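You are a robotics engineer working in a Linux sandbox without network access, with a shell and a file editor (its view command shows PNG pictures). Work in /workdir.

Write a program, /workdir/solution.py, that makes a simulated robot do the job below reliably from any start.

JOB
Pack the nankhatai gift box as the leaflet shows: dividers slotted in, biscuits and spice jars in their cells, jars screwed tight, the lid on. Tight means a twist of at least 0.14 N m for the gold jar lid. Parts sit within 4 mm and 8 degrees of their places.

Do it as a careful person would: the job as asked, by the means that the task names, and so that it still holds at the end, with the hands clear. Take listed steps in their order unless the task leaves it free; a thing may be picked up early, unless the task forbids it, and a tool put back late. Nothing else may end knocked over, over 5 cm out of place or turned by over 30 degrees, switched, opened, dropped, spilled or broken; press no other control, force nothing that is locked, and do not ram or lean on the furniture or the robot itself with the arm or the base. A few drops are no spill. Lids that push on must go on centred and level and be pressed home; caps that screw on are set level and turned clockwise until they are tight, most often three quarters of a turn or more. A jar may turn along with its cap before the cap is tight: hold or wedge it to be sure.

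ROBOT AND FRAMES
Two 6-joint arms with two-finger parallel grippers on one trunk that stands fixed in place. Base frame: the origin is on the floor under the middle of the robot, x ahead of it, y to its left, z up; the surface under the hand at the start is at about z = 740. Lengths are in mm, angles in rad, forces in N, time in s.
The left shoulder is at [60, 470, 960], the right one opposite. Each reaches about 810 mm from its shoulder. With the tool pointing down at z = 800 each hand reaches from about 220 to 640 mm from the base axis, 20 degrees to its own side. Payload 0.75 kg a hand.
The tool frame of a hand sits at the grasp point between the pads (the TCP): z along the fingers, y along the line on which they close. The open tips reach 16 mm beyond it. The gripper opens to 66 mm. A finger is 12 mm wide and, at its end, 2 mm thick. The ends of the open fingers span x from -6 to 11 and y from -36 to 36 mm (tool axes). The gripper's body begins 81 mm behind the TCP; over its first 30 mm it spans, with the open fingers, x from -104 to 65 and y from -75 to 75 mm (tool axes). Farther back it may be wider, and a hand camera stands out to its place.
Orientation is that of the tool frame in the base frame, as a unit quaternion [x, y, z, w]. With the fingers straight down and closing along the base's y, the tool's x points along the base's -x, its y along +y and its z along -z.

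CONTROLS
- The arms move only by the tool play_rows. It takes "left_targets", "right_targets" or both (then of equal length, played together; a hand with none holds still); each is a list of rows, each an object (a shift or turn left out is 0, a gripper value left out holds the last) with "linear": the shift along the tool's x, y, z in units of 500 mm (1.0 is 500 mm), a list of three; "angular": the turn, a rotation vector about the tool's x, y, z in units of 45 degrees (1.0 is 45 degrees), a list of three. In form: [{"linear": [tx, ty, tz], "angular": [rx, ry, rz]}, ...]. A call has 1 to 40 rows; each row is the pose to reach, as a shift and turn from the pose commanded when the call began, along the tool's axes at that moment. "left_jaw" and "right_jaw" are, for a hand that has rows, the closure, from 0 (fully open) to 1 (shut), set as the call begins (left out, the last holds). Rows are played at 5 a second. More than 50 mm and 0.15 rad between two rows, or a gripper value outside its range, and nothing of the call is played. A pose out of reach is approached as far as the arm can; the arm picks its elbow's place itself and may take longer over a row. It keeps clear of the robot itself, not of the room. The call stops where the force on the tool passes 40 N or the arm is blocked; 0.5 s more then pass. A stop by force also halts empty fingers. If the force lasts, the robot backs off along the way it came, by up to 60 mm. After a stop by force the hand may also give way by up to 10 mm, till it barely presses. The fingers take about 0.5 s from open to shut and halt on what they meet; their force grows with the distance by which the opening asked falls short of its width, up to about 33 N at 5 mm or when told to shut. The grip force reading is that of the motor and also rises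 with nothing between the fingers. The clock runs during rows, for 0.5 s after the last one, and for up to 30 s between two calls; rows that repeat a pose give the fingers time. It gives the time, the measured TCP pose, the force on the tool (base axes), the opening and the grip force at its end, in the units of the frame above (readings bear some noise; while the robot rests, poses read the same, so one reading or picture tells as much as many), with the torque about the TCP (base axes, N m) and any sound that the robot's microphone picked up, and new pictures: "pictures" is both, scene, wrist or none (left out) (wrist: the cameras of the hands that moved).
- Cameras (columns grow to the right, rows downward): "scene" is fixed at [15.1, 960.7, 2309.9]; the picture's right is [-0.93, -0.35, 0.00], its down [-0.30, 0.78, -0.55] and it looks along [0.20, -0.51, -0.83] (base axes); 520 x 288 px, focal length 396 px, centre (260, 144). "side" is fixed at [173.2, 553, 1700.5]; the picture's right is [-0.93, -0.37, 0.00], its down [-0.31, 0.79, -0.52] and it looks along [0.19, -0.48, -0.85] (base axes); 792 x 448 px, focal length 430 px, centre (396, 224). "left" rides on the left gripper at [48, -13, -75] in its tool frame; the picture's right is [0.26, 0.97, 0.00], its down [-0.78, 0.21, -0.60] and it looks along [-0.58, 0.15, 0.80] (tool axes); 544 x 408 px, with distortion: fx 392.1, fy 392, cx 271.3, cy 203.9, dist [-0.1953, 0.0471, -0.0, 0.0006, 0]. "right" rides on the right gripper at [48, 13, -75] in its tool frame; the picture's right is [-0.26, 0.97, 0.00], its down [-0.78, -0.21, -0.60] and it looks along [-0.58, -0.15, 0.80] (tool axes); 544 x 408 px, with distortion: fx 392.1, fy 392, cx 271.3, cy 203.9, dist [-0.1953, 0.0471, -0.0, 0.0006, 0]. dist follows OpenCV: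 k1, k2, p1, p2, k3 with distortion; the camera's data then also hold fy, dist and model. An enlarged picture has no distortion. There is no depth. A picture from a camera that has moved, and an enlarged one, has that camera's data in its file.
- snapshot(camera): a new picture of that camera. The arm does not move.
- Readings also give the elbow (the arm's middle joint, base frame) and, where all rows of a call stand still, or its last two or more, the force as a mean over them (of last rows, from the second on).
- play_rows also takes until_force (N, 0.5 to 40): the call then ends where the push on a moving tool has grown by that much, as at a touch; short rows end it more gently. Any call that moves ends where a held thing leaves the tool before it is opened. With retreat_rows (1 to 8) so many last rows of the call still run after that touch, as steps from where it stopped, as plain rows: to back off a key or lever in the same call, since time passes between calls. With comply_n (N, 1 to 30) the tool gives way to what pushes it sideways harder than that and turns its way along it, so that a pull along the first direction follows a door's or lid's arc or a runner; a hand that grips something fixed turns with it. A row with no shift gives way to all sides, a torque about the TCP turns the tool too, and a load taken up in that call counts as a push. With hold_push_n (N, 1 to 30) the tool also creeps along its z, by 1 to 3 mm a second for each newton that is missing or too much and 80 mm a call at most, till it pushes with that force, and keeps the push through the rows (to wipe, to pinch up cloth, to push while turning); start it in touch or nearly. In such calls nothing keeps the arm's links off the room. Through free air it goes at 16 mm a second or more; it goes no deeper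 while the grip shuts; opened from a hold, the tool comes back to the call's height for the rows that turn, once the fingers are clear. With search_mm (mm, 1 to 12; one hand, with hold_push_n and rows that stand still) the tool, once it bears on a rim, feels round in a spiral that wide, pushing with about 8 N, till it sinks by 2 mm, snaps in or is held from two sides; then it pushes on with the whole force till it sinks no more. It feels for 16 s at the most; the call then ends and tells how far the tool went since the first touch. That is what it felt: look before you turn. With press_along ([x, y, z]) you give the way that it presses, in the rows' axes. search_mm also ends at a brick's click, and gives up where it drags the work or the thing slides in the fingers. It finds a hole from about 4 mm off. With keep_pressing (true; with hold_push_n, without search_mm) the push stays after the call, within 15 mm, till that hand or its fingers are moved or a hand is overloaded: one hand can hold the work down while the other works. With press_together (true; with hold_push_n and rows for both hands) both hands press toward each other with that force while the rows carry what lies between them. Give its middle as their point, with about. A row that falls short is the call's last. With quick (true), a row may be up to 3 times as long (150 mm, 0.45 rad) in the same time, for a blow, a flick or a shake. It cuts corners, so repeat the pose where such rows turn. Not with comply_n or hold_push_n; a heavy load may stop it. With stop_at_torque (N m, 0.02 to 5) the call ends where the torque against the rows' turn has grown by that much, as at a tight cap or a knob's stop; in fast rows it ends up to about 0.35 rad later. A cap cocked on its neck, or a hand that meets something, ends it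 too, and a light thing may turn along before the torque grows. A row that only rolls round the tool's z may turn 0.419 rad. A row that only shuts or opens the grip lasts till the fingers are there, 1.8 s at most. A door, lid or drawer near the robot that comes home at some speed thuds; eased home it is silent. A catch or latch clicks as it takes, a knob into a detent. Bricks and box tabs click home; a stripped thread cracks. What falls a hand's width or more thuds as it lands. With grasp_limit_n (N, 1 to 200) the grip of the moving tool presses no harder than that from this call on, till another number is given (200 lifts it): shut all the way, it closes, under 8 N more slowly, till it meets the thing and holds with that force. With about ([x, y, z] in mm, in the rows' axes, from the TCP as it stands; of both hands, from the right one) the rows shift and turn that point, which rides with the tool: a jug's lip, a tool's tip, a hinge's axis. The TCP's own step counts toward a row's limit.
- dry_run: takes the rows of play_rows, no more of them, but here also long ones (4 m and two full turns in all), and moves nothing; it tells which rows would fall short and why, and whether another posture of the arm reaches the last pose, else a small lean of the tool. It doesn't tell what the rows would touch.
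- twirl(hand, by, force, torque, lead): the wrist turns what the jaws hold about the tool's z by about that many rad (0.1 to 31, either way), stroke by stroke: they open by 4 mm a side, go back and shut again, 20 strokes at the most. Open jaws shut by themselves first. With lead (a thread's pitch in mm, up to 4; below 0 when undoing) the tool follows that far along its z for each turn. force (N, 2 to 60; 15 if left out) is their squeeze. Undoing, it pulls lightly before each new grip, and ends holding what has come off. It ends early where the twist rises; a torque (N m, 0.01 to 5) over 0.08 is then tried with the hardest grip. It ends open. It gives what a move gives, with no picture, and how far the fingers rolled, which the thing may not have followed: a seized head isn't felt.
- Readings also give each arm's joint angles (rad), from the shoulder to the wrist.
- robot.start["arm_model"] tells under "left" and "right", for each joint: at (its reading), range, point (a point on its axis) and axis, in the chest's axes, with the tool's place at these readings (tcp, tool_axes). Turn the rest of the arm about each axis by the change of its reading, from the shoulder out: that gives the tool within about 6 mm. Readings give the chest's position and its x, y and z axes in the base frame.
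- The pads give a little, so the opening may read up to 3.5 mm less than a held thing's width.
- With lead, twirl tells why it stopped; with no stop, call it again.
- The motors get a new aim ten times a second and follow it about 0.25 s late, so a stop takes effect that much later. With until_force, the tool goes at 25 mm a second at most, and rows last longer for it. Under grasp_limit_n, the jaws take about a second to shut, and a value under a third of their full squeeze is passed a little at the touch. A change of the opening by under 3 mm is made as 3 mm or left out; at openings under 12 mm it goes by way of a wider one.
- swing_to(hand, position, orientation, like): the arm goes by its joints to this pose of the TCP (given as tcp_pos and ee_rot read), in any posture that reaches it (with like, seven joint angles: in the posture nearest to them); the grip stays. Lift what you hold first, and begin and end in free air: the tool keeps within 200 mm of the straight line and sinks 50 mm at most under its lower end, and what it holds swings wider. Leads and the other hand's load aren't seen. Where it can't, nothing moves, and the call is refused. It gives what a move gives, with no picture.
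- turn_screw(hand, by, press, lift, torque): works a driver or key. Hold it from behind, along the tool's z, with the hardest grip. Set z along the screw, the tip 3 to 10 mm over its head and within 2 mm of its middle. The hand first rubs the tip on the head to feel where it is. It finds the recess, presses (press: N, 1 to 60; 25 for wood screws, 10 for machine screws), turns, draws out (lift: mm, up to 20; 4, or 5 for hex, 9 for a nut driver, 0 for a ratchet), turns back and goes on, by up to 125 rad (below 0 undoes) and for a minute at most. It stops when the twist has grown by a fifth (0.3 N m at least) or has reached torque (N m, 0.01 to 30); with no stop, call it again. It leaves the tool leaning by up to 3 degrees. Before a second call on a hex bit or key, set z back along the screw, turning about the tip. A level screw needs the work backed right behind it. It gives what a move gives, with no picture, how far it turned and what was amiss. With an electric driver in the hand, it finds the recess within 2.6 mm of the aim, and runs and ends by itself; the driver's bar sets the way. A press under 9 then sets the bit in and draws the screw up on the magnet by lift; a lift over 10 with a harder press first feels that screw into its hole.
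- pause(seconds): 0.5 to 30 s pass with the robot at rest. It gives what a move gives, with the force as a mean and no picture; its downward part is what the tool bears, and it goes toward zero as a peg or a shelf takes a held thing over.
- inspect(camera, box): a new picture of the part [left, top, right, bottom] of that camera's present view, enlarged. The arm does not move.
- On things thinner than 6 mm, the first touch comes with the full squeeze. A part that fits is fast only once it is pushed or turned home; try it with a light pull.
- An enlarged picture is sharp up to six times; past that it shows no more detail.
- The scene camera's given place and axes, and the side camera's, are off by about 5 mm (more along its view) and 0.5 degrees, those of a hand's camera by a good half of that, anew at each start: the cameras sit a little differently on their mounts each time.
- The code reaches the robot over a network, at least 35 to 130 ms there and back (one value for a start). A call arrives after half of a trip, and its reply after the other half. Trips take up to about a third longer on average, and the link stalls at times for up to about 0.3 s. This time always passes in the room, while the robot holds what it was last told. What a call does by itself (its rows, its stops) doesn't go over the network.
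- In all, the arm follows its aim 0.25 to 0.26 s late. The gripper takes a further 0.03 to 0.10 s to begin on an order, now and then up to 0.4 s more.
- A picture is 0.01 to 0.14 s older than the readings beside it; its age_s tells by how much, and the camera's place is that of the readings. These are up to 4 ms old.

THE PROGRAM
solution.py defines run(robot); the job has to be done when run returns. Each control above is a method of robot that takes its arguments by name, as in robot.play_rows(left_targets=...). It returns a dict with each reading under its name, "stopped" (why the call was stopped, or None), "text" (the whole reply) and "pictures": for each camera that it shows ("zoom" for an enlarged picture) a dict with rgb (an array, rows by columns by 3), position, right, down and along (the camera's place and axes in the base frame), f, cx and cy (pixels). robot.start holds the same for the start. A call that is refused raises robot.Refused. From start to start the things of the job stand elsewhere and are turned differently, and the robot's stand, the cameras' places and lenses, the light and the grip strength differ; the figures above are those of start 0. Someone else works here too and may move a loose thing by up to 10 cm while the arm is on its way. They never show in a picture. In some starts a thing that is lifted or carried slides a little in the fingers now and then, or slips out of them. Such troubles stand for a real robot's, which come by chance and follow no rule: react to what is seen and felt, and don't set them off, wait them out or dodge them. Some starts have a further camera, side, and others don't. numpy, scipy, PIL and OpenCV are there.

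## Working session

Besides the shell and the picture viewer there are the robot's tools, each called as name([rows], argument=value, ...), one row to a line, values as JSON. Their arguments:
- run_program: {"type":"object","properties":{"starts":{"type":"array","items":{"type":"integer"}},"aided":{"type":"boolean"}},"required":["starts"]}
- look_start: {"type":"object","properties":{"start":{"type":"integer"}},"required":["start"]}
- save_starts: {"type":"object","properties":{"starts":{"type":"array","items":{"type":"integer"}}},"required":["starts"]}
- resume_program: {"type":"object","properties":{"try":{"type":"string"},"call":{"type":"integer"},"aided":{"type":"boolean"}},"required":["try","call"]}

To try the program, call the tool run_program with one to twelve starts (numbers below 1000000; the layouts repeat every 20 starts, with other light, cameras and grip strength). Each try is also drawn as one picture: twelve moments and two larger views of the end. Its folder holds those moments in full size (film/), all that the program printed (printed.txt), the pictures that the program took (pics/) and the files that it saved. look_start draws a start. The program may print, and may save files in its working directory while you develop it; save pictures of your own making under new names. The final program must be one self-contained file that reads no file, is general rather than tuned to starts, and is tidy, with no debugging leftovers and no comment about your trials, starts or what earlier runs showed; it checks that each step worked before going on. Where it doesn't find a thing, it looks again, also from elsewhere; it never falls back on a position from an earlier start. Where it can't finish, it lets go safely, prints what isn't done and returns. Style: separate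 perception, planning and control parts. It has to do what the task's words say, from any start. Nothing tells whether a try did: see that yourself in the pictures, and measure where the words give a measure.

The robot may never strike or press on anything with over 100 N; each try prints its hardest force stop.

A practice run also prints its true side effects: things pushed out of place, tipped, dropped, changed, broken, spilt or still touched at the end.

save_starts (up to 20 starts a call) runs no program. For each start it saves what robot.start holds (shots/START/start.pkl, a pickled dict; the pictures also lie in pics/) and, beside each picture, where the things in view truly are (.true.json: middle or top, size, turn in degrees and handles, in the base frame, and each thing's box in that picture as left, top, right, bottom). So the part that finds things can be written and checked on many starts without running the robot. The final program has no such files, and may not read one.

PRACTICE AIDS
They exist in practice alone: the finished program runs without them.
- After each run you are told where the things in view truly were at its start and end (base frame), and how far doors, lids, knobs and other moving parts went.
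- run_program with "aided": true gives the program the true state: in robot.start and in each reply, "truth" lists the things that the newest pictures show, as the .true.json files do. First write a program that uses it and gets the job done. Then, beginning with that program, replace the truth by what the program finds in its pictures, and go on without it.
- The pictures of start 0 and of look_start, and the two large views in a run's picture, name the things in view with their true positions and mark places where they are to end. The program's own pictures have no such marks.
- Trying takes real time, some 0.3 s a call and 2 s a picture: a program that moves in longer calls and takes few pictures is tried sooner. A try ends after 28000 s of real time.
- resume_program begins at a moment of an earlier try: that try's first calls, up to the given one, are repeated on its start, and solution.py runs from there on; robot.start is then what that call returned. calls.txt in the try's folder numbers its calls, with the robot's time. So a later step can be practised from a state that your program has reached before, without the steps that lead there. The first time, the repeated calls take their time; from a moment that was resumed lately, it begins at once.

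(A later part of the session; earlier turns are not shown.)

```bash
cd /workdir; cat src/a_*.py src/b_*.py src/c_*.py
```

```text
"""Packs the nankhatai gift box in the order of its leaflet.

The hands calibrate themselves on the box, find the parts with their cameras,
and look at every part before, while and after they carry it.
Lengths are in mm; a pose is a 4 x 4 matrix in the base frame.
"""
import itertools
from contextlib import suppress
from dataclasses import dataclass, replace

import cv2
import numpy as np
from scipy import ndimage, sparse
from scipy.optimize import least_squares
from scipy.spatial import ConvexHull
from scipy.spatial.transform import Rotation

# =============================================================================
# Geometry
# =============================================================================

DEG = np.pi / 180
EX, EY, EZ = np.eye(3)


def turn(rotvec):
    return Rotation.from_rotvec(rotvec).as_matrix()


def rotvec(matrix):
    return Rotation.from_matrix(matrix[:3, :3]).as_rotvec()


def about(axis):
    """The function that gives the rotations about this axis for one angle or many."""
    cross = np.cross(np.eye(3), axis)
    square = cross @ cross

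    def rotation(angle):
        angle = np.asarray(angle, float)[..., None, None]
        return np.eye(3) + np.sin(angle) * cross + (1 - np.cos(angle)) * square
    return rotation


rot_x, rot_y, rot_z = map(about, np.eye(3))


def pose(position=(0, 0, 0), rotation=np.eye(3)):
    out = np.zeros(np.broadcast_shapes(np.shape(position)[:-1], rotation.shape[:-2]) + (4, 4))
    out[..., :3, :3], out[..., :3, 3], out[..., 3, 3] = rotation, position, 1
    return out


def flat_pose(x, y, z, yaw=0.0):
    return pose(np.stack(np.broadcast_arrays(x, y, z), -1), rot_z(yaw))


def inverse(a):
    return pose(-a[:3, :3].T @ a[:3, 3], a[:3, :3].T)


def apply(a, points):
    return np.asarray(points, float) @ a[:3, :3].T + a[:3, 3]


def apply_each(poses, points):
    return points @ np.swapaxes(poses[..., :3, :3], -1, -2) + poses[..., None, :3, 3]


def shifted(a, shift):
    return pose(a[..., :3, 3] + shift, a[..., :3, :3])


def nudged(a, step):
    """The pose shifted by step[:3] and turned about its own origin by step[3:] (base axes)."""
    return pose(a[:3, 3] + step[:3], turn(step[3:]) @ a[:3, :3])


def difference(a, b):
    """The step that nudges b to a."""
    return np.r_[a[:3, 3] - b[:3, 3], rotvec(a[:3, :3] @ b[:3, :3].T)]


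def is_slight(step, shift, angle):
    return norm(step[:3]) < shift and norm(step[3:]) < angle


def yaw_of(a):
    return np.arctan2(a[..., 1, 0] - a[..., 0, 1], a[..., 0, 0] + a[..., 1, 1])


def tilt_of(a):
    return np.arccos(np.minimum(1.0, abs(a[..., 2, 2])))


def facing_like(a, b):
    """The pose, or the same turned half round, whichever has its x axis nearer to that of b."""
    return a if a[:3, 0] @ b[:3, 0] >= 0 else a @ flat_pose(0, 0, 0, np.pi)


def wrapped(angle, period=2 * np.pi):
    return (angle + period / 2) % period - period / 2


def norm(v):
    return np.linalg.norm(v, axis=-1)


def unit(v):
    return v / np.maximum(norm(v), 1e-9)[..., None]


def grid(*axes):
    """Every combination of these values, one in each row."""
    return np.stack(np.meshgrid(*axes, indexing="ij"), -1).reshape(-1, len(axes)).astype(float)


def aligning(a, b):
    """The least rotation that takes the direction a to the direction b."""
    axis = np.cross(a, b)
    return turn(unit(axis) * np.arctan2(norm(axis), a @ b))


def orthonormal(matrix):
    u, _, v = np.linalg.svd(matrix)
    return u @ v


TOOL_DOWN = rot_y(np.pi)


class Kinematics:
    """Closed-form kinematics with the lengths of robot.start["arm_model"]; both arms' angles count the same way."""

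    def __init__(self, start, side):
        model = start["arm_model"][side]
        joints = np.any(model["axis"], 1)
        points = np.array(model["point"])[joints] + start["chest position"]
        sense = np.sign(model["axis"][0][2]) ** np.array([1, 0, 0, 1, 0, 1])
        self.limits = np.sort(np.array(model["range"])[joints] * sense[:, None], 1)
        self.shoulder = points[1]
        upper = points[2] - points[1]
        self.upper = norm(upper)
        self.crank = np.arctan2(norm(upper[:2]) * np.sign(upper[:2] @ (points[4] - points[1])[:2]),
                                upper[2]) - model["at"][1]
        self.fore = norm(points[4] - points[2])
        self.hand = norm(np.add(model["tcp"], start["chest position"]) - points[4])

    def forward(self, joints):
        q = np.moveaxis(joints, -1, 0)
        swing = rot_z(q[0])
        fore = swing @ rot_y(q[1] + q[2])
        tool = fore @ rot_z(q[3]) @ rot_y(q[4]) @ rot_z(q[5])
        upper = swing @ rot_y(q[1] + self.crank)
        return pose(self.shoulder + self.upper * upper[..., 2] + self.fore * fore[..., 2]
                    + self.hand * tool[..., 2], tool)

    def inverse(self, tool, least_bend=0.0):
        """Joint angles with the elbow up and the wrist bent down; past its reach the arm falls short."""
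        wrist = tool[..., :3, 3] - self.hand * tool[..., :3, 2] - self.shoulder
        heading = np.arctan2(wrist[..., 1], wrist[..., 0])
        bend = np.arccos(np.clip((norm(wrist) ** 2 - self.upper ** 2 - self.fore ** 2)
                                 / (2 * self.upper * self.fore), -1, np.cos(least_bend)))
        upper = (np.arctan2(norm(wrist[..., :2]), wrist[..., 2])
                 - np.arctan2(self.fore * np.sin(bend), self.upper + self.fore * np.cos(bend)))
        m = rot_y(-upper - bend) @ rot_z(-heading) @ tool[..., :3, :3]
        return np.stack([heading, upper - self.crank, bend + self.crank, np.arctan2(m[..., 1, 2], m[..., 0, 2]),
                         np.arccos(np.clip(m[..., 2, 2], -1, 1)), np.arctan2(m[..., 2, 1], -m[..., 2, 0])], -1)


# =============================================================================
# Perception: pictures and the fitting of outlines to them
# =============================================================================

def tones(rgb):
    """Redness, yellowness and brightness as logarithms: their steps don't depend on the light."""
    log = np.log(np.asarray(rgb, np.float32) + 4)
    return np.stack([log[..., 0] - log[..., 1], log[..., 1] - log[..., 2], log.mean(-1)], -1)


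def sample(image, pixels):
    grid = pixels.reshape(len(pixels), -1, 2).astype(np.float32)
    out = cv2.remap(image, grid, None, cv2.INTER_LINEAR, borderMode=cv2.BORDER_REPLICATE)
    return out.reshape(pixels.shape[:-1] + image.shape[2:])


class Picture:
    """A picture with the true pose of its camera and a mask of what the fingers hide."""

    def __init__(self, shot, camera, cast=np.zeros(3, np.float32)):
        self.camera = camera
        self.rgb = shot["rgb"].astype(np.float32)
        self.tones = tones(cv2.GaussianBlur(self.rgb, (0, 0), 0.7)) - cast
        self.size = np.array(self.rgb.shape[1::-1])
        self.focal = np.array([shot["f"], shot.get("fy", shot["f"])])
        self.centre = np.array([shot["cx"], shot["cy"]]) - 0.5
        self.dist = np.array(shot.get("dist", np.zeros(5)))
        self.hidden = np.zeros(self.rgb.shape[:2], np.uint8)

    def project(self, points):
        local = (np.asarray(points, float) - self.camera[:3, 3]) @ self.camera[:3, :3]
        flat = local[..., :2] / np.maximum(local[..., 2:], 1.0)
        x, y = flat[..., 0], flat[..., 1]
        k1, k2, p1, p2, k3 = self.dist
        r2 = np.minimum(x * x + y * y, 1.5)
        gain = 1 + r2 * (k1 + r2 * (k2 + r2 * k3))
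        bent = np.stack([x * gain + 2 * p1 * x * y + p2 * (r2 + 2 * x * x),
                         y * gain + 2 * p2 * x * y + p1 * (r2 + 2 * y * y)], -1)
        return bent * self.focal + self.centre

    def shows(self, pixels, margin=3):
        inside = np.all((pixels > margin) & (pixels < self.size - 1 - margin), -1)
        index = np.clip(pixels, 0, self.size - 1).astype(int)
        return inside & (self.hidden[index[..., 1], index[..., 0]] == 0)

    def hide(self, points, margin=3):
        """Masks the convex body with these corners."""
        hull = cv2.convexHull(np.clip(self.project(points), -4000, 4000).astype(np.int32))
        cv2.fillConvexPoly(self.hidden, hull, 1)
        cv2.polylines(self.hidden, [hull], True, 1, 2 * margin)


ANY = np.zeros(3)
ROUGHNESS = 0.45
RADIAL = np.array([rot_z(angle)[:, 0] for angle in np.arange(48) * np.pi / 24])


class Outline:
    """Points on a part's visible edges, in its own frame.

    Each has the edge's direction, the way across it and the step in tones that is
    expected that way (zero where any step will do).
    """

    def __init__(self, spacing=6.0):
        self.rows, self.spacing = [], np.clip(spacing, 2.0, 6.0)

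    def add(self, points, along, across, step):
        self.rows.append(np.stack(np.broadcast_arrays(points, along, across, step), 1).astype(float))

    def line(self, a, b, across, step, spacing=None, along=None):
        count = max(2, int(round(norm(b - a) / (spacing or self.spacing))))
        points = a + np.outer((np.arange(count) + 0.5) / count, b - a)
        self.add(points, unit(b - a if along is None else along), across, step)

    def ring(self, radius, height, step, keep=slice(None)):
        """A level circle; keep picks some of its points."""
        self.add(radius * RADIAL[keep] + height * EZ, np.cross(EZ, RADIAL[keep]), RADIAL[keep], step)

    def contour(self, eye, core, first, second, rounding):
        """What stands out against the background of a rounded edge between two square faces."""
        core, first, second = np.broadcast_arrays(core, first, second)
        along = np.cross(first, second)
        normal = unit(np.cross(along, core - eye))
        a, b = (normal * first).sum(1), (normal * second).sum(1)
        keep = a * b > 0
        normal = (normal * np.sign(a)[:, None])[keep]
        self.add(core[keep] + rounding * normal, along[keep], normal, ANY)

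    def include(self, outline, at, eye):
        """Adds the outline of another part that has this pose in this one's frame."""
        self.add(*outline(apply(inverse(at), eye)).arrays(at))

    def arrays(self, part_pose):
        rows = np.concatenate(self.rows)
        rotation = part_pose[:3, :3].T
        return apply(part_pose, rows[:, 0]), rows[:, 1] @ rotation, rows[:, 2] @ rotation, rows[:, 3]


@dataclass
class Block:
    """A cuboid, with rounded upright edges, that stands for a thing in checks of sight and clearance."""
    pose: np.ndarray
    half: np.ndarray
    rounding: float = 0.0

    def cuts(self, eye, points):
        """Which lines of sight from the eye to the points pass through the block."""
        local = inverse(self.pose)
        start = apply(local, eye)
        way = apply(local, points) - start
        way = np.where(abs(way) < 1e-6, 1e-6, way)
        a, b = (-self.half - start) / way, (self.half - start) / way
        enter, leave = np.minimum(a, b).max(1), np.maximum(a, b).min(1)
        return (enter < leave) & (leave > 0) & (enter < 1 - 1.0 / norm(way))

    def aside(self, points):
        """How far the points lie beside the block, whatever their height; below 0 within it."""
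        flat = abs((points - self.pose[:3, 3]) @ self.pose[:3, :2]) - self.half[:2] + self.rounding
        return norm(np.maximum(flat, 0)) + np.minimum(flat.max(-1), 0) - self.rounding

    def distance(self, points):
        side, above = self.aside(points), abs((points - self.pose[:3, 3]) @ self.pose[:3, 2]) - self.half[2]
        return np.hypot(np.maximum(side, 0), np.maximum(above, 0)) + np.minimum(np.maximum(side, above), 0)

    def faces(self, spacing):
        """Points all over its top and its bottom."""
        xs, ys = (np.linspace(-half, half, int(2 * half / spacing) + 2) for half in self.half[:2])
        return apply(self.pose, grid(xs, ys, (-self.half[2], self.half[2])))


def find_edges(picture, pixels, normals, steps, reach):
    """Distance along each normal to the best edge within reach pixels, and whether there is one."""
    offsets = np.arange(-reach - 3, reach + 3.01, 0.5)
    sideways = np.stack([normals[:, 1], -normals[:, 0]], 1)
    grid = (pixels[:, None, None] + offsets[None, :, None, None] * normals[:, None, None]
            + np.array([-1, 0, 1])[None, None, :, None] * sideways[:, None, None])
    profile = sample(picture.tones, grid).mean(2)
    change = profile[:, 6:] - profile[:, :-6]
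    size = (steps ** 2).sum(1)[:, None]
    strength = np.where(size > 0, (change * steps[:, None]).sum(2) / np.maximum(size, 1e-6),
                        norm(change * [3.5, 3.5, 2.5]))[:, 3:-3]
    near = offsets[6:-6]
    peak = strength >= ndimage.maximum_filter1d(strength, 5, axis=1)
    best = (np.minimum(strength, 1.2) * peak * (1 - 0.4 * (near / (reach + 1)) ** 2)).argmax(1)
    rows = np.arange(len(pixels))
    colours = sample(picture.rgb, grid).mean(2)[rows[:, None], best[:, None] + np.arange(1, 12)]
    span = colours[:, -1] - colours[:, 0]
    mix = ((colours - colours[:, :1]) * span[:, None]).sum(2) / ((span ** 2).sum(1)[:, None] + 1e-6)
    distance = near[best] + 2.75 - 0.5 * np.clip(mix, 0, 1).sum(1)
    found = (strength[rows, best] > 0.3) & picture.shows(pixels + distance[:, None] * normals, 2)
    return distance, found


@dataclass
class Fit:
    """A part's fitted pose, the information behind it and how much of its outline matched."""
    pose: np.ndarray
    information: np.ndarray
    matched: int
    seen: int
    weakest: float  # the share that matched among the edges across the level direction in which it is least

    @property
    def share(self):
        return self.matched / max(self.seen, 1)

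    @property
    def merit(self):
        return self.matched * self.share

    def good(self, share, count):
        return self.share >= share and self.matched >= count


def edge_equations(picture, outline, part_pose, reach, blocks):
    """Linear equations for the nudge that lays the outline on the picture's edges, and which have found an edge.

    Their unit, and that of reach, is a pixel or the outlines' own roughness, whichever is larger.
    """
    eye = picture.camera[:3, 3]
    points, along, across, steps = outline(apply(inverse(part_pose), eye)).arrays(part_pose)
    pixels = picture.project(points)
    seen = picture.shows(pixels)
    for block in blocks:
        seen &= ~block.cuts(eye, points)
    if not seen.any():
        return np.zeros((0, 6)), np.zeros(0), np.zeros(0, bool)
    points, along, across, steps, pixels = (a[seen] for a in (points, along, across, steps, pixels))
    slope = (picture.project(points[:, None] + 0.1 * np.eye(3)) - pixels[:, None]) * 10
    tangent = unit(np.einsum("ni,nij->nj", along, slope))
    normals = np.stack([-tangent[:, 1], tangent[:, 0]], 1)
    normals *= np.where(np.einsum("ni,nij,nj->n", across, slope, normals) < 0, -1, 1)[:, None]
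    grain = max(1.0, ROUGHNESS * picture.focal[0] / np.median(norm(points - eye)))
    distance, found = find_edges(picture, pixels, normals, steps, round(reach * grain))
    gain = np.einsum("nij,nj->ni", slope, normals) / grain
    return np.hstack([gain, np.cross(points - part_pose[:3, 3], gain)]), distance / grain, found


def fit_outline(pictures, outline, guess, spread, reaches=(10, 6, 3, 2), blocks=(), start=None, axes=np.eye(3)):
    """Fits a part's pose to pictures. spread (mm, rad, along these axes) says how far it may be from the guess."""
    frame = np.kron(np.eye(2), axes)
    prior = frame / np.square(spread) @ frame.T
    current = guess if start is None else start
    for reach in reaches:
        parts = [edge_equations(p, outline, current, reach, blocks) for p in pictures]
        gain, distance, found = map(np.concatenate, zip(*parts))
        off, step = difference(current, guess), np.zeros(6)
        for scale in np.geomspace(reach, max(0.5, reach / 6), 6):
            weight = found / (1 + ((distance - gain @ step) / scale) ** 2) / max(1.0, scale ** 2)
            information = (gain.T * weight) @ gain
            step = np.linalg.solve(information + prior, (gain.T * weight) @ distance - prior @ off)
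        current = nudged(current, step)
    matches, ways = found & (abs(distance - gain @ step) < 1.2), unit(gain[:, :2])
    shares = np.linalg.eigvals(np.linalg.solve(ways.T @ ways + 2 * np.eye(2), ways[matches].T @ ways[matches]))
    return Fit(current, information, int(matches.sum()), len(found), shares.real.min())


# =============================================================================
# Perception: the shapes of the parts (each part's origin is the middle of its foot)
# =============================================================================

TABLE = 740.0
BOX_FOOT = np.array([106.0, 98.5])      # half sizes; x is the box's long way
BOX_OUTER = np.array([100.5, 93.0])
BOX_INNER = np.array([92.5, 85.0])
BOX_FLOOR, BOX_RIM = 6.3, 27.0
GROOVE_AT = np.array([31.25, 28.75])
GROOVE_HALF = 1.65

GOLD, WOOD, WHITE, RED = np.array([[0.13, 0.69, 0], [0.24, 0.37, 0], [0, 0.09, 0], [1.3, -0.1, 0]])
DARKER = np.array([0, 0, -0.35])


def walls():
    """For each side of a rectangle: its axis, its outward normal and its direction."""
    return [(axis, sign * np.eye(3)[axis], np.eye(3)[1 - axis]) for axis in (0, 1) for sign in (1, -1)]


def box_outline(eye):
    out = Outline(norm(eye) / 45)
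    for axis, normal, along in walls():
        inner, outer, foot, groove = BOX_INNER[axis], BOX_OUTER[axis], BOX_FOOT[axis], GROOVE_AT[1 - axis]
        side = eye @ normal

        def edge(offset, height, a, b, across, step):
            base = offset * normal + height * EZ
            out.line(base + a * along, base + b * along, across, step)

        end = BOX_INNER[1 - axis] - 3
        for a, b in ((-end, -groove - 5), (5 - groove, groove - 5), (groove + 5, end)):
            edge(inner, BOX_FLOOR if side < inner else BOX_RIM, a, b, -normal, WHITE - GOLD)
            if side < inner - 25:
                edge(inner, BOX_RIM, a, b, -normal - EZ, DARKER)
        end = BOX_OUTER[1 - axis] - 2
        covered = (outer - side) * (BOX_RIM - BOX_FLOOR) / max(eye[2] - BOX_RIM, 1.0)
        if side > outer:
            edge(outer, BOX_FLOOR, -end, end, normal, RED - GOLD)
        elif covered < foot - outer - 2:
            edge(outer, BOX_RIM, -end, end, normal, RED - GOLD)
        elif covered > foot - outer + 1:
            edge(outer, BOX_RIM, -end, end, normal, WOOD - GOLD)
        if side > outer + 25:
            edge(outer, BOX_RIM, -end, end, normal - EZ, DARKER)
        if side < inner - 25:
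            for at, lip in itertools.product((-groove, groove), (-1, 1)):
                base = inner * normal + (at + lip * GROOVE_HALF) * along
                out.line(base + (BOX_FLOOR + 2) * EZ, base + (BOX_RIM - 4) * EZ, -lip * along, DARKER, 2.5)
    return out


DIVIDER_HALF, DIVIDER_TOP = 1.25, 21.0


def divider_outline(eye, length, notch_at, notches_up):
    """The long edges and, where the face is seen, the ends and the notches' lips (sought lengthwise)."""
    out = Outline(norm(eye) / 45)
    side, end = np.copysign(1, eye[1]) * EY, length / 2
    near, far, top = side * DIVIDER_HALF, -side * DIVIDER_HALF, DIVIDER_TOP * EZ
    for a, b in ((4 - end, -notch_at - 5), (5 - notch_at, notch_at - 5), (notch_at + 5, end - 4)):
        out.line(a * EX + far + top, b * EX + far + top, EZ - side, ANY)
        out.line(a * EX + near + top, b * EX + near + top, side - EZ, DARKER)
        out.line(a * EX + near, b * EX + near, side - EZ, ANY)
    for sign in (-1, 1) if abs(eye[1]) > 0.22 * eye[2] else ():
        base = sign * end * EX + (far if sign * eye[0] > end else near)
        out.line(base + 4 * EZ, base + 17 * EZ, sign * EX, ANY, 1.5, np.cross(EX, eye))
        for lip in (-1, 1):
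            base = (sign * notch_at + lip * GROOVE_HALF) * EX + near + (12 if notches_up else 4) * EZ
            out.line(base, base + 5 * EZ, -lip * EX, ANY, 1.5, np.cross(EX, eye))
    return out


JAR_HALF, JAR_SHOULDER, JAR_TOP, JAR_DISC = 23.0, 30.0, 44.0, 14.5
FILL_HALF, FILL_TOP, FILL_ROUNDING = 20.6, 28.0, 2.5


def filling_outline(eye, neck_radius, neck_heights):
    """The spice that fills a jar's body, where the neck doesn't hide it and the glass doesn't bend the view."""
    out = Outline()
    half, high = FILL_HALF - FILL_ROUNDING, FILL_TOP - FILL_ROUNDING
    for normal in RADIAL[::12]:
        along = np.cross(EZ, normal)
        top = half * normal + np.outer(np.arange(-15, 16, 3), along) + high * EZ
        passing = [norm((top + FILL_ROUNDING * normal + (eye - top) * (z - high) / (eye[2] - high))[:, :2])
                   for z in neck_heights]
        out.contour(eye, top[np.min(passing, 0) > neck_radius + 1], normal, EZ, FILL_ROUNDING)
        if 0 < eye @ normal - half < 0.4 * (eye[2] - high):
            out.add(top + 3.7 * normal + FILL_ROUNDING * EZ, along, normal, ANY)
        if norm(eye[:2]) > 0.4 * eye[2]:
            corner = half * (normal + along) + np.outer(np.linspace(12, high - 1, 5), EZ)
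            out.contour(eye, corner, normal, along, FILL_ROUNDING)
    return out


def jar_outline(eye):
    out = filling_outline(eye, JAR_DISC, [JAR_TOP - 2])
    out.ring(JAR_DISC, JAR_TOP, ANY)
    return out


CAP_RADIUS, CAP_BEVEL, CAP_TOP = 21.0, 11.1, 12.0
CAP_SET_ON, CAP_TIGHT = 37.7, 35.5      # the height of the cap's foot on its jar


def cap_outline(eye):
    out = Outline()
    near = RADIAL @ eye > CAP_RADIUS + 0.2 * eye[2]
    out.ring(CAP_RADIUS - 0.1, CAP_BEVEL, ANY, ~near)
    out.ring(CAP_RADIUS, CAP_BEVEL, DARKER, near)
    out.ring(CAP_RADIUS, 0.3, ANY, near)
    return out


def capped_jar_outline(eye, height):
    out = filling_outline(eye, CAP_RADIUS, [height, height + CAP_TOP])
    out.include(cap_outline, pose(height * EZ), eye)
    return out


CASE_RADIUS, CASE_INSIDE, CASE_FOOT, CASE_RIM, BISCUIT_TOP = 24.5, 23.4, 21.2, 20.7, 33.0
DOME, DOME_MIDDLE = np.array([21.8, 21.8, 14.0]), 20.0 * EZ


def biscuit_outline(eye):
    """The biscuit's dome, the rim of its paper case beyond a dark gap, and the case's foot."""
    out = Outline()
    sight = (eye - DOME_MIDDLE) / DOME
    axis, near = unit(sight), 1 / norm(sight)
    first = unit(np.cross(axis, EX + 0.1 * EY))
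    radial = RADIAL[:, :2] @ [first, np.cross(axis, first)]
    points = (near * axis + np.sqrt(1 - near ** 2) * radial) * DOME + DOME_MIDDLE
    at_rim = norm((points + (eye - points) * ((CASE_RIM - points[:, 2:]) / (eye[2] - points[:, 2:])))[:, :2])
    for keep, step in ((at_rim < CASE_INSIDE - 0.5, DARKER),
                       ((at_rim > CASE_INSIDE + 1.5) & (points[:, 2] > CASE_RIM), ANY)):
        out.add(points[keep], unit(np.cross(axis, radial) * DOME)[keep], unit(radial / DOME)[keep], step)
    rim = (CASE_INSIDE * RADIAL + CASE_RIM * EZ - DOME_MIDDLE) / DOME
    way = unit(sight - rim)
    nearest = np.maximum(-(rim * way).sum(1), 0)[:, None]
    out.ring(CASE_INSIDE, CASE_RIM, -DARKER, norm(rim + nearest * way) > 1.04)
    out.ring(CASE_FOOT, 0, ANY, RADIAL @ eye > CASE_FOOT + 0.35 * eye[2])
    return out


LID_HALF, LID_WINDOW = np.array([105.5, 98.0]), np.array([79.5, 72.0])
LID_WALL, LID_TOP = 3.8, 55.0
KNOB_RADIUS, KNOB_TOP = 12.0, 76.0
REDDER = np.array([0.9, -0.1, 0])


def lid_outline(eye):
    out = Outline(norm(eye) / 60)
    for axis, normal, along in walls():
        def edge(offset, height, end, across, step):
            base = offset * normal + height * EZ
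            out.line(base - end * along, base + end * along, across, step)

        outer, end = LID_HALF[axis], LID_HALF[1 - axis] - 4
        if eye @ normal > outer:
            edge(outer, 0, end, normal - EZ, -REDDER)
        else:
            edge(outer, LID_TOP, end, normal, -REDDER)
        if eye @ normal > outer + 25:
            edge(outer, LID_TOP, end, normal - EZ, DARKER)
        if eye @ normal > -LID_WINDOW[axis]:
            edge(LID_WINDOW[axis], LID_TOP, LID_WINDOW[1 - axis] - 4, normal, REDDER)
        foot = (outer - LID_WALL) * normal + np.outer(np.arange(-90, 91, 1.5 * out.spacing), along)
        at_window = foot + (eye - foot) * LID_TOP / eye[2]
        out.add(foot[np.all(abs(at_window[:, :2]) < LID_WINDOW - 2, 1)], along, normal, ANY)
    out.ring(KNOB_RADIUS - 2, KNOB_TOP, ANY, slice(0, None, 2))
    return out


FINGER = np.array([[16, -3, 9, 2], [-50, -29, 29, 28], [-70, -22, 22, 24]])   # z; back, front, thickness
PAD, PAD_HALF = np.array([2.0, 0, 10]), 6.0     # the middle of the fingers' ends, in the tool frame
FINGER_END = PAD + PAD_HALF * EZ


def finger_points(gap, sign, levels=FINGER[:, 0], across=2):
    """Points on one finger, a wedge that widens from its tip, in the tool frame."""
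    sections = [[np.interp(-z, -FINGER[:, 0], column) for column in FINGER.T] for z in levels]
    return np.vstack([grid(np.linspace(back, front, across), sign * (gap / 2 + np.array([0, thickness])), [z])
                      for z, back, front, thickness in sections])


@dataclass(eq=False)
class Shape:
    outline: callable
    solids: list    # (half sizes, foot, top, rounding) of the blocks that it fills
    middle: float   # the height at which its colour is seen
    turns: int      # how many ways round it looks the same
    proof: float    # the share of its outline that has to match before it counts as found

    @property
    def top(self):
        return self.solids[-1][2]

    @property
    def alike(self):
        """The turns that leave it looking the same."""
        return flat_pose(0, 0, 0, np.arange(self.turns) * 2 * np.pi / self.turns)

    def is_clear(self, fit):
        return fit.good(min(self.proof, 0.55), 15)

    def blocks(self, at):
        return [Block(at @ pose((0, 0, (foot + top) / 2)), np.r_[half, (top - foot) / 2], rounding)
                for half, foot, top, rounding in self.solids]

    def screens(self, at):
        """What of it may hide an edge from a camera; a divider is too thin and the lid has a window."""
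        return [] if self.turns == 2 else self.blocks(at)


def disc(radius, foot, top):
    return (radius, radius), foot, top, radius


def divider_shape(length, notch_at, notches_up):
    return Shape(lambda eye: divider_outline(eye, length, notch_at, notches_up),
                 [((length / 2, DIVIDER_HALF), 0, DIVIDER_TOP, 0)], 14, 2, 0.62)


def capped_jar_shape(height):
    return Shape(lambda eye: capped_jar_outline(eye, height),
                 [JAR.solids[0], disc(CAP_RADIUS, height, height + CAP_TOP)], 35, 4, 0.5)


LONG, SHORT = divider_shape(192, GROOVE_AT[0], True), divider_shape(177, GROOVE_AT[1], False)
DIVIDERS = LONG, SHORT
JAR = Shape(jar_outline, [((JAR_HALF, JAR_HALF), 0, JAR_SHOULDER, 3), disc(18, JAR_SHOULDER, JAR_TOP)], 35, 4, 0.5)
CLOSED_JAR, TIGHT_JAR = capped_jar_shape(CAP_SET_ON), capped_jar_shape(CAP_TIGHT)
CAP = Shape(cap_outline, [disc(CAP_RADIUS, 0, CAP_TOP)], CAP_TOP, 24, 0.6)
BISCUIT = Shape(biscuit_outline, [disc(CASE_RADIUS, 0, 24), disc(17, 24, BISCUIT_TOP)], 24, 24, 0.4)
LID = Shape(lid_outline, [(LID_HALF, 0, LID_TOP, 0), disc(KNOB_RADIUS, LID_TOP, KNOB_TOP)], LID_TOP, 2, 0.55)


def box_blocks(box):
    thickness = BOX_OUTER - BOX_INNER
    blocks = [Block(box @ pose(BOX_FLOOR / 2 * EZ), np.r_[BOX_FOOT, BOX_FLOOR / 2])]
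    for axis, normal, along in walls():
        half = abs(normal) * thickness[axis] / 2 + along * BOX_OUTER[1 - axis] + BOX_RIM / 2 * EZ
        blocks.append(Block(box @ pose(normal * (BOX_OUTER[axis] - thickness[axis] / 2) + BOX_RIM / 2 * EZ), half))
    return blocks


@dataclass(eq=False)
class Colour:
    tones: list     # one or more looks
    spread: tuple

    def likeness(self, values):
        return np.exp(-0.5 * np.min([(((values - look) / self.spread) ** 2).sum(-1) for look in self.tones], 0))


@dataclass(eq=False)
class Kind:
    name: str
    shape: Shape
    colour: Colour


LONG_DIVIDER = Kind("long divider", LONG, Colour([(0.13, 0.65, -0.7)], (0.15, 0.3, 0.8)))
SHORT_DIVIDER = Kind("short divider", SHORT, Colour([(0, 0.05, -0.5)], (0.12, 0.13, 0.8)))
SAFFRON = Kind("saffron jar", JAR, Colour([(0.6, 0.42, -0.62)], (0.16, 0.16, 0.5)))
PISTACHIO = Kind("pistachio jar", JAR, Colour([(-0.18, 0.56, -0.58)], (0.1, 0.2, 0.5)))
CLOVE = Kind("clove jar", JAR, Colour([(0.05, 0.04, -1.02)], (0.06, 0.09, 0.4)))
JAR_CAP = Kind("jar lid", CAP, Colour([(0.14, 0.74, -0.38), (0.06, 0.58, -0.1), (0, 0.38, 0.08)], (0.06, 0.12, 0.3)))
COCOA = Kind("cocoa biscuit", BISCUIT, Colour([(0.28, 0.22, -1.1)], (0.07, 0.1, 0.4)))
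ROSE = Kind("rose biscuit", BISCUIT, Colour([(0.31, 0.02, -0.4), (0.16, 0.1, -0.1)], (0.07, 0.08, 0.35)))
CARDAMOM = Kind("cardamom biscuit", BISCUIT, Colour([(0.13, 0.47, -0.4), (0.03, 0.5, -0.15)], (0.045, 0.08, 0.3)))
BOX_LID = Kind("box lid", LID, Colour([(1.1, -0.1, -1.2)], (0.5, 0.3, 0.8)))

MAT = 8.0
TABLE_TOP = Colour([(0.15, 0.31, -0.25)], (0.06, 0.07, 0.4))
MATS = Colour([(-0.31, -0.26, -0.65)], (0.13, 0.14, 0.5)), Colour([(-0.06, -0.02, -0.88)], (0.045, 0.06, 0.3))
PAPER = Colour([(0, 0.05, -0.1)], (0.06, 0.08, 0.3))
EMPTY_CELL = Colour([(0, 0.1, -0.3)], (0.06, 0.08, 0.3))
```

```bash
cd /workdir; cat src/d_*.py src/e_*.py
```

```text
# =============================================================================
# Perception: finding things on the table
# =============================================================================

WORK_AREA = np.array([[180.0, -680.0], [820.0, 680.0]])
UPRIGHT = [8, 8, 1.5, 0.003, 0.003, 0.15]
LEANING = [8, 8, 5, 0.2, 0.2, 0.2]


class TopView:
    """An area seen from straight above at one height, put together from pictures."""

    def __init__(self, pictures, height, area=WORK_AREA, step=2.0):
        self.step = step
        xs, ys = (np.arange(low, high, step) for low, high in area.T)
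        self.points = np.stack(np.broadcast_arrays(xs[:, None], ys[None], height), -1)
        total, weights = np.zeros(self.points.shape, np.float32), np.zeros(self.points.shape[:2], np.float32)
        for picture in pictures:
            pixels = picture.project(self.points)
            steepness = unit(picture.camera[:3, 3] - self.points)[..., 2]
            weight = (picture.shows(pixels) & (steepness > 0.45)) * steepness ** 5
            total += sample(picture.tones, pixels) * weight[..., None]
            weights += weight
        self.tones, self.seen = total / np.maximum(weights, 1e-6)[..., None], (weights > 0).astype(np.float32)

    def stencil(self, radius):
        """Offsets (x, y) of the cells of a square stencil."""
        line = np.arange(-(radius // self.step), radius // self.step + 1) * self.step
        return np.stack(np.broadcast_arrays(line[:, None], line[None]), -1)

    def mean(self, values, mask, least=0.4):
        """The mean of the values under the mask, at each place; nan where too little is seen."""
        mask = mask.astype(np.float32) / mask.sum()
        total, seen = (cv2.filter2D(v, -1, mask, borderType=cv2.BORDER_CONSTANT)
                       for v in (values.astype(np.float32) * self.seen, self.seen))
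        return np.where(seen > least, total / np.maximum(seen, least), np.nan)

    def peaks(self, scores, yaws, least, apart):
        """Poses at the local maxima of the scores (one map for each yaw), the best first."""
        scores = np.nan_to_num(scores, nan=-9)
        score = scores.max(0)
        top = ndimage.maximum_filter(score, int(2 * apart / self.step) + 1)
        cells = sorted(map(tuple, np.argwhere((score >= top) & (score > least))), key=lambda cell: -score[cell])
        return [flat_pose(*self.points[cell], yaws[scores[:, cell[0], cell[1]].argmax()]) for cell in cells]

    def patches(self, mask, least):
        """The points of each patch of the mask with at least this area, the largest first."""
        labels, count = ndimage.label(ndimage.binary_opening(mask & (self.seen > 0), iterations=2))
        sizes = np.bincount(labels.ravel())[1:] * self.step ** 2
        return [self.points[labels == index + 1] for index in np.argsort(-sizes) if sizes[index] > least]


def area_around(point, radius):
    return point[:2] + np.array([[-radius], [radius]])


def disc_spots(view, colour):
    """Where a disc of this colour stands out."""
    like, away = colour.likeness(view.tones), norm(view.stencil(40))
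    around = np.nan_to_num(view.mean(like, (away > 29) & (away < 39), 0.1))
    return view.peaks([view.mean(like, away < 18) - around], [0.0], 0.25, 30)


def bar_spots(view, colour, length):
    """Where a thin bar of this colour stands out."""
    like, offsets, yaws, scores = colour.likeness(view.tones), view.stencil(110), np.arange(0, 180, 3) * DEG, []
    for yaw in yaws:
        along, across = np.moveaxis(abs(offsets @ rot_z(yaw)[:2, :2]), -1, 0)
        bar = (along < length / 2) & (across < 3)
        around = (along < length / 2 + 12) & (across < 22) & ((across > 14) | (along > length / 2))
        scores.append(view.mean(like, bar) - view.mean(like, around))
    return view.peaks(scores, yaws, 0.15, 12)


def frame_spots(view, values, outer, inner):
    """Where a rectangular frame stands out in these values."""
    offsets, yaws, scores = view.stencil(norm(outer + 30)), np.arange(0, 180, 6) * DEG, []
    for yaw in yaws:
        local = abs(offsets @ rot_z(yaw)[:2, :2])
        beyond, within = (local - outer).max(-1), (local - inner).max(-1)
        frame, inside, outside = (view.mean(values, mask) for mask in (
            (beyond < 0) & (within > 0), within < -18, (beyond > 15) & (beyond < 30)))
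        scores.append(frame - np.maximum(inside, outside))
    return view.peaks(scores, yaws, 0.05, 40)[:3]


def best_fit(pictures, outline, guesses, spread, reaches, blocks=()):
    fits = [fit_outline(pictures, outline, guess, spread, reaches, blocks) for guess in guesses]
    merits = [fit.merit / (1 + ((fit.pose - guess)[2, 3] / 25) ** 2) for fit, guess in zip(fits, guesses)]
    return fits[int(np.argmax(merits))] if fits else None


def search_box(picture, spread, like):
    """The box, wherever the picture shows it, facing about like this pose; or None."""
    view = TopView([picture], TABLE + BOX_RIM, step=2.5)
    guesses = [spot @ flat_pose(0, 0, -BOX_RIM, quarter) for quarter in (0, np.pi / 2)
               for spot in frame_spots(view, view.tones[..., 1], BOX_OUTER, BOX_INNER)]
    guesses = [facing_like(guess, like) for guess in guesses]
    fit = best_fit([picture], box_outline, guesses, spread, (16, 12, 8, 5, 3, 2))
    return fit if fit and fit.good(0.4, 60) else None


def fit_box(picture, spread, guess):
    """The empty box near a rough guess, or None. A wall may catch on a wrong edge, so starts from around are tried."""
    fit = fit_outline([picture], box_outline, guess, spread, (30, 20, 12, 6, 3, 2))
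    if not fit.good(0.6, 80):
        fit = search_box(picture, spread, guess)
    steps = np.kron([[1], [-1]], np.diag([7, 7, 12, 0.04, 0.04, 0.04]))
    for _ in range(2):
        if fit and fit.share < 0.9:
            others = [fit_outline([picture], box_outline, fit.pose @ nudged(np.eye(4), step), spread, (14, 8, 5, 3, 2))
                      for step in steps]
            fit = max([fit] + others, key=lambda candidate: candidate.merit)
    return fit if fit and fit.good(0.6, 80) else None


def floor_colours(picture, box):
    """The colours of the empty box's white floor."""
    pixels = picture.project(apply(box, grid(range(-60, 61, 10), range(-55, 56, 10), [BOX_FLOOR])))
    return sample(picture.rgb, pixels[None])[0][picture.shows(pixels)]


def cast_of(whites):
    """A camera's colour cast and brightness, from those of these colours of a white thing that aren't overexposed."""
    peaks = whites.max(1)
    return np.median(tones(whites[peaks <= max(245, np.percentile(peaks, 1))]), 0) - WHITE


def spots_of(kind, pictures, area=WORK_AREA):
    """Rough poses of the middles of things that may be of this kind."""
    view = TopView(pictures, TABLE + 0.75 * MAT + kind.shape.middle, area)
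    if kind.shape is LID:
        return frame_spots(view, kind.colour.likeness(view.tones), LID_HALF, LID_WINDOW)
    if kind.shape in DIVIDERS:
        return bar_spots(view, kind.colour, 2 * kind.shape.solids[0][0][0])
    return disc_spots(view, kind.colour)


def clearest(pictures, point, count):
    """The pictures that show the surroundings of this point best."""
    around = point + 22 * RADIAL[::4]
    worth = [picture.shows(picture.project(around)).mean() ** 3 * unit(picture.camera[:3, 3] - point)[2]
             for picture in pictures]
    return [pictures[index] for index in np.argsort(worth)[::-1][:count] if worth[index] > 0.05]


def fit_resting(pictures, shape, spot, supports, blocks):
    """The pose of a thing whose middle is near this spot. It stands at one of these heights, unless it plainly leans."""
    foot, reaches = pose(-shape.middle * EZ), (10, 6, 3, 2)
    if shape in DIVIDERS:
        guess = spot @ foot
        for way in (0.7 * EY, EX):
            guesses = [guess @ pose(shift * way) for shift in (0, -3, 3, -6, 6, -9, 9, -13, 13, -17, 17)]
            fit = best_fit(pictures, shape.outline, guesses, UPRIGHT, reaches[1:], blocks)
            guess = fit.pose
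        return fit
    spots = [spot @ flat_pose(0, 0, 0, yaw * DEG) for yaw in {4: (0, 30, 60), 2: (0, 90)}.get(shape.turns, (0,))]
    leans = [0 * EX] + ([] if shape is LID else list(0.28 * RADIAL[::8]))
    guesses = [nudged(at, np.r_[0, 0, 0, lean]) @ foot for at in spots for lean in leans]
    leaning = best_fit(pictures, shape.outline, guesses, LEANING, reaches, blocks)
    guesses = [flat_pose(*at[:2, 3], height, yaw_of(at))
               for at in spots + [leaning.pose @ inverse(foot)] for height in supports]
    upright = best_fit(pictures, shape.outline, guesses, UPRIGHT, reaches, blocks)
    is_astride = len(supports) > 1 and tilt_of(leaning.pose) > MAT / (2 * CASE_RADIUS)
    return leaning if leaning.merit > (1.05 if is_astride else 1.3) * upright.merit else upright


def squared_up(picture, jar):
    """A capped jar's pose, turned so that the edges in its glass and its filling run along its sides."""
    line, eye = np.arange(-23.5, 23.6, 0.5), picture.camera[:3, 3]
    square = grid(line, line, [JAR_SHOULDER - 1]).reshape(len(line), -1, 3)
    near_sides = (abs(line[1:-1, None]) > 15) & (abs(line) < 21)

    def straightness(at):
        points = apply(at, square)
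        pixels, total = picture.project(points), 0.0
        seen, values = picture.shows(pixels), sample(picture.tones, pixels)
        for height in jar[2, 3] + CAP_TIGHT + np.array([0, CAP_TOP]):
            passing = points + (eye - points) * (height - points[..., 2:]) / (eye[2] - points[..., 2:])
            seen &= norm(passing[..., :2] - jar[:2, 3]) > CAP_RADIUS + 1.5
        for rows, mask in ((values, seen), (values.swapaxes(0, 1), seen.T)):
            steps, counts = rows[2:] - rows[:-2], mask[2:] & mask[:-2] & near_sides
            steps *= (counts / (norm(steps) + 0.05))[..., None]
            total += (norm(steps.sum(1)) ** 2 / (counts.sum(1) + 10)).sum()
        return total

    return max(jar @ flat_pose(0, 0, 0, np.array(sorted(range(-24, 25), key=abs)) * DEG), key=straightness)


def block_around(points, height):
    """The smallest block on the table that holds these points."""
    centre, size, angle = cv2.minAreaRect(points[:, :2].astype(np.float32))
    return Block(flat_pose(*centre, TABLE + height / 2, angle * DEG), np.r_[np.add(size, 3), height] / 2)


def find_surroundings(pictures, box):
    """The table's edges (as half planes), and blocks for the mats and the leaflet."""
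    view = TopView(pictures, TABLE + 3)
    wood = np.vstack(view.patches(TABLE_TOP.likeness(view.tones) > 0.3, 6000) + [box_blocks(box)[0].faces(300)])
    edges = ConvexHull(wood[:, :2]).equations
    beyond, free = beyond_table(edges, view.points), box_blocks(box)[0].aside(view.points) > 5
    blocks = []
    for colour, height, overhang in ((MATS[0], MAT, 30), (MATS[1], MAT, 0), (PAPER, 300, -10)):
        patches = view.patches(free & (beyond < overhang) & (colour.likeness(view.tones) > 0.3), 1500)
        if patches:
            near = [patch for patch in patches if norm(patch.mean(0) - patches[0].mean(0)) < 250]
            blocks.append(block_around(np.vstack(near), height))
            free &= blocks[-1].aside(view.points) > 15
    return edges, blocks


def beyond_table(edges, points):
    return (points[..., :2] @ edges[:, :2].T + edges[:, 2]).max(-1)


# =============================================================================
# Perception: where a hand truly is
# =============================================================================

class HandModel:
    """Turns a hand's readings into its true pose and that of its camera.

    The errors are: an offset in each joint, a shift and turn of the whole arm, and a
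    shift and turn of the camera on its mount. They are fitted to pictures of the box.
    """
    SPREAD = np.r_[np.array([1.2, 0.8, 0.8, 3, 1.2, 2.5]) * DEG, [4] * 3, [0.4 * DEG] * 3, [3] * 3, [0.3 * DEG] * 3]

    def __init__(self, kinematics, reading, shot):
        self.kinematics = kinematics
        self.given_mount = inverse(reading) @ camera_reading(shot)
        self.pivot = pose((420, 0, TABLE))
        self.set_errors(np.zeros(len(self.SPREAD)))

    def set_errors(self, errors):
        self.errors = errors
        values = errors * self.SPREAD
        self.offsets = values[:6]
        self.base = nudged(self.pivot, values[6:12]) @ inverse(self.pivot)
        self.mount = nudged(self.given_mount, values[12:])

    def tool(self, joints):
        return self.base @ self.kinematics.forward(joints + self.offsets)

    def joints(self, tool):
        return self.kinematics.inverse(inverse(self.base) @ tool, least_bend=0.1) - self.offsets


def camera_reading(shot):
    return pose(shot["position"], orthonormal(np.stack([shot["right"], shot["down"], shot["along"]], 1)))


class Calibration:
    """Fits both hands' errors, and the box's place, to sightings of the box while it stands still."""
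    FLOOR = np.diag(np.r_[[0.25] * 3, [0.07 * DEG] * 3] ** 2)

    def __init__(self, models, box, surprise):
        self.models = models
        self.surprise = surprise    # by how much one sighting may raise the cost
        self.sightings = []
        self.cost = 0.0
        self.use(np.r_[np.zeros(len(models) * len(HandModel.SPREAD)), box[:2, 3], yaw_of(box) * 100])

    def use(self, unknowns):
        self.unknowns = unknowns
        for model, errors in zip(self.models, np.split(unknowns[:-3], len(self.models))):
            model.set_errors(errors)
        self.box = flat_pose(*unknowns[-3:-1], TABLE, unknowns[-1] / 100)

    def residuals(self, unknowns):
        self.use(unknowns)
        misfit = np.array([whitening @ difference(model.tool(joints) @ model.mount @ seen, self.box)
                           for model, joints, seen, whitening in self.sightings])
        return np.r_[(misfit / (1 + (norm(misfit)[:, None] / 8) ** 2) ** 0.25).ravel(), unknowns[:-3]]

    def add(self, model, joints, picture, fit):
        """Takes in a sighting, unless it disagrees with those before it."""
        covariance = np.linalg.inv(fit.information + np.diag([1e-3] * 3 + [10] * 3)) * 2 + self.FLOOR
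        whitening = np.linalg.cholesky(np.linalg.inv(covariance)).T
        self.sightings.append((model, joints, inverse(picture.camera) @ fit.pose, whitening))
        before = self.unknowns
        result = least_squares(self.residuals, before, x_scale="jac", max_nfev=12)
        agrees = 2 * result.cost - self.cost < self.surprise
        if agrees:
            self.cost = 2 * result.cost
        else:
            self.sightings.pop()
        self.use(result.x if agrees else before)
        return agrees
```

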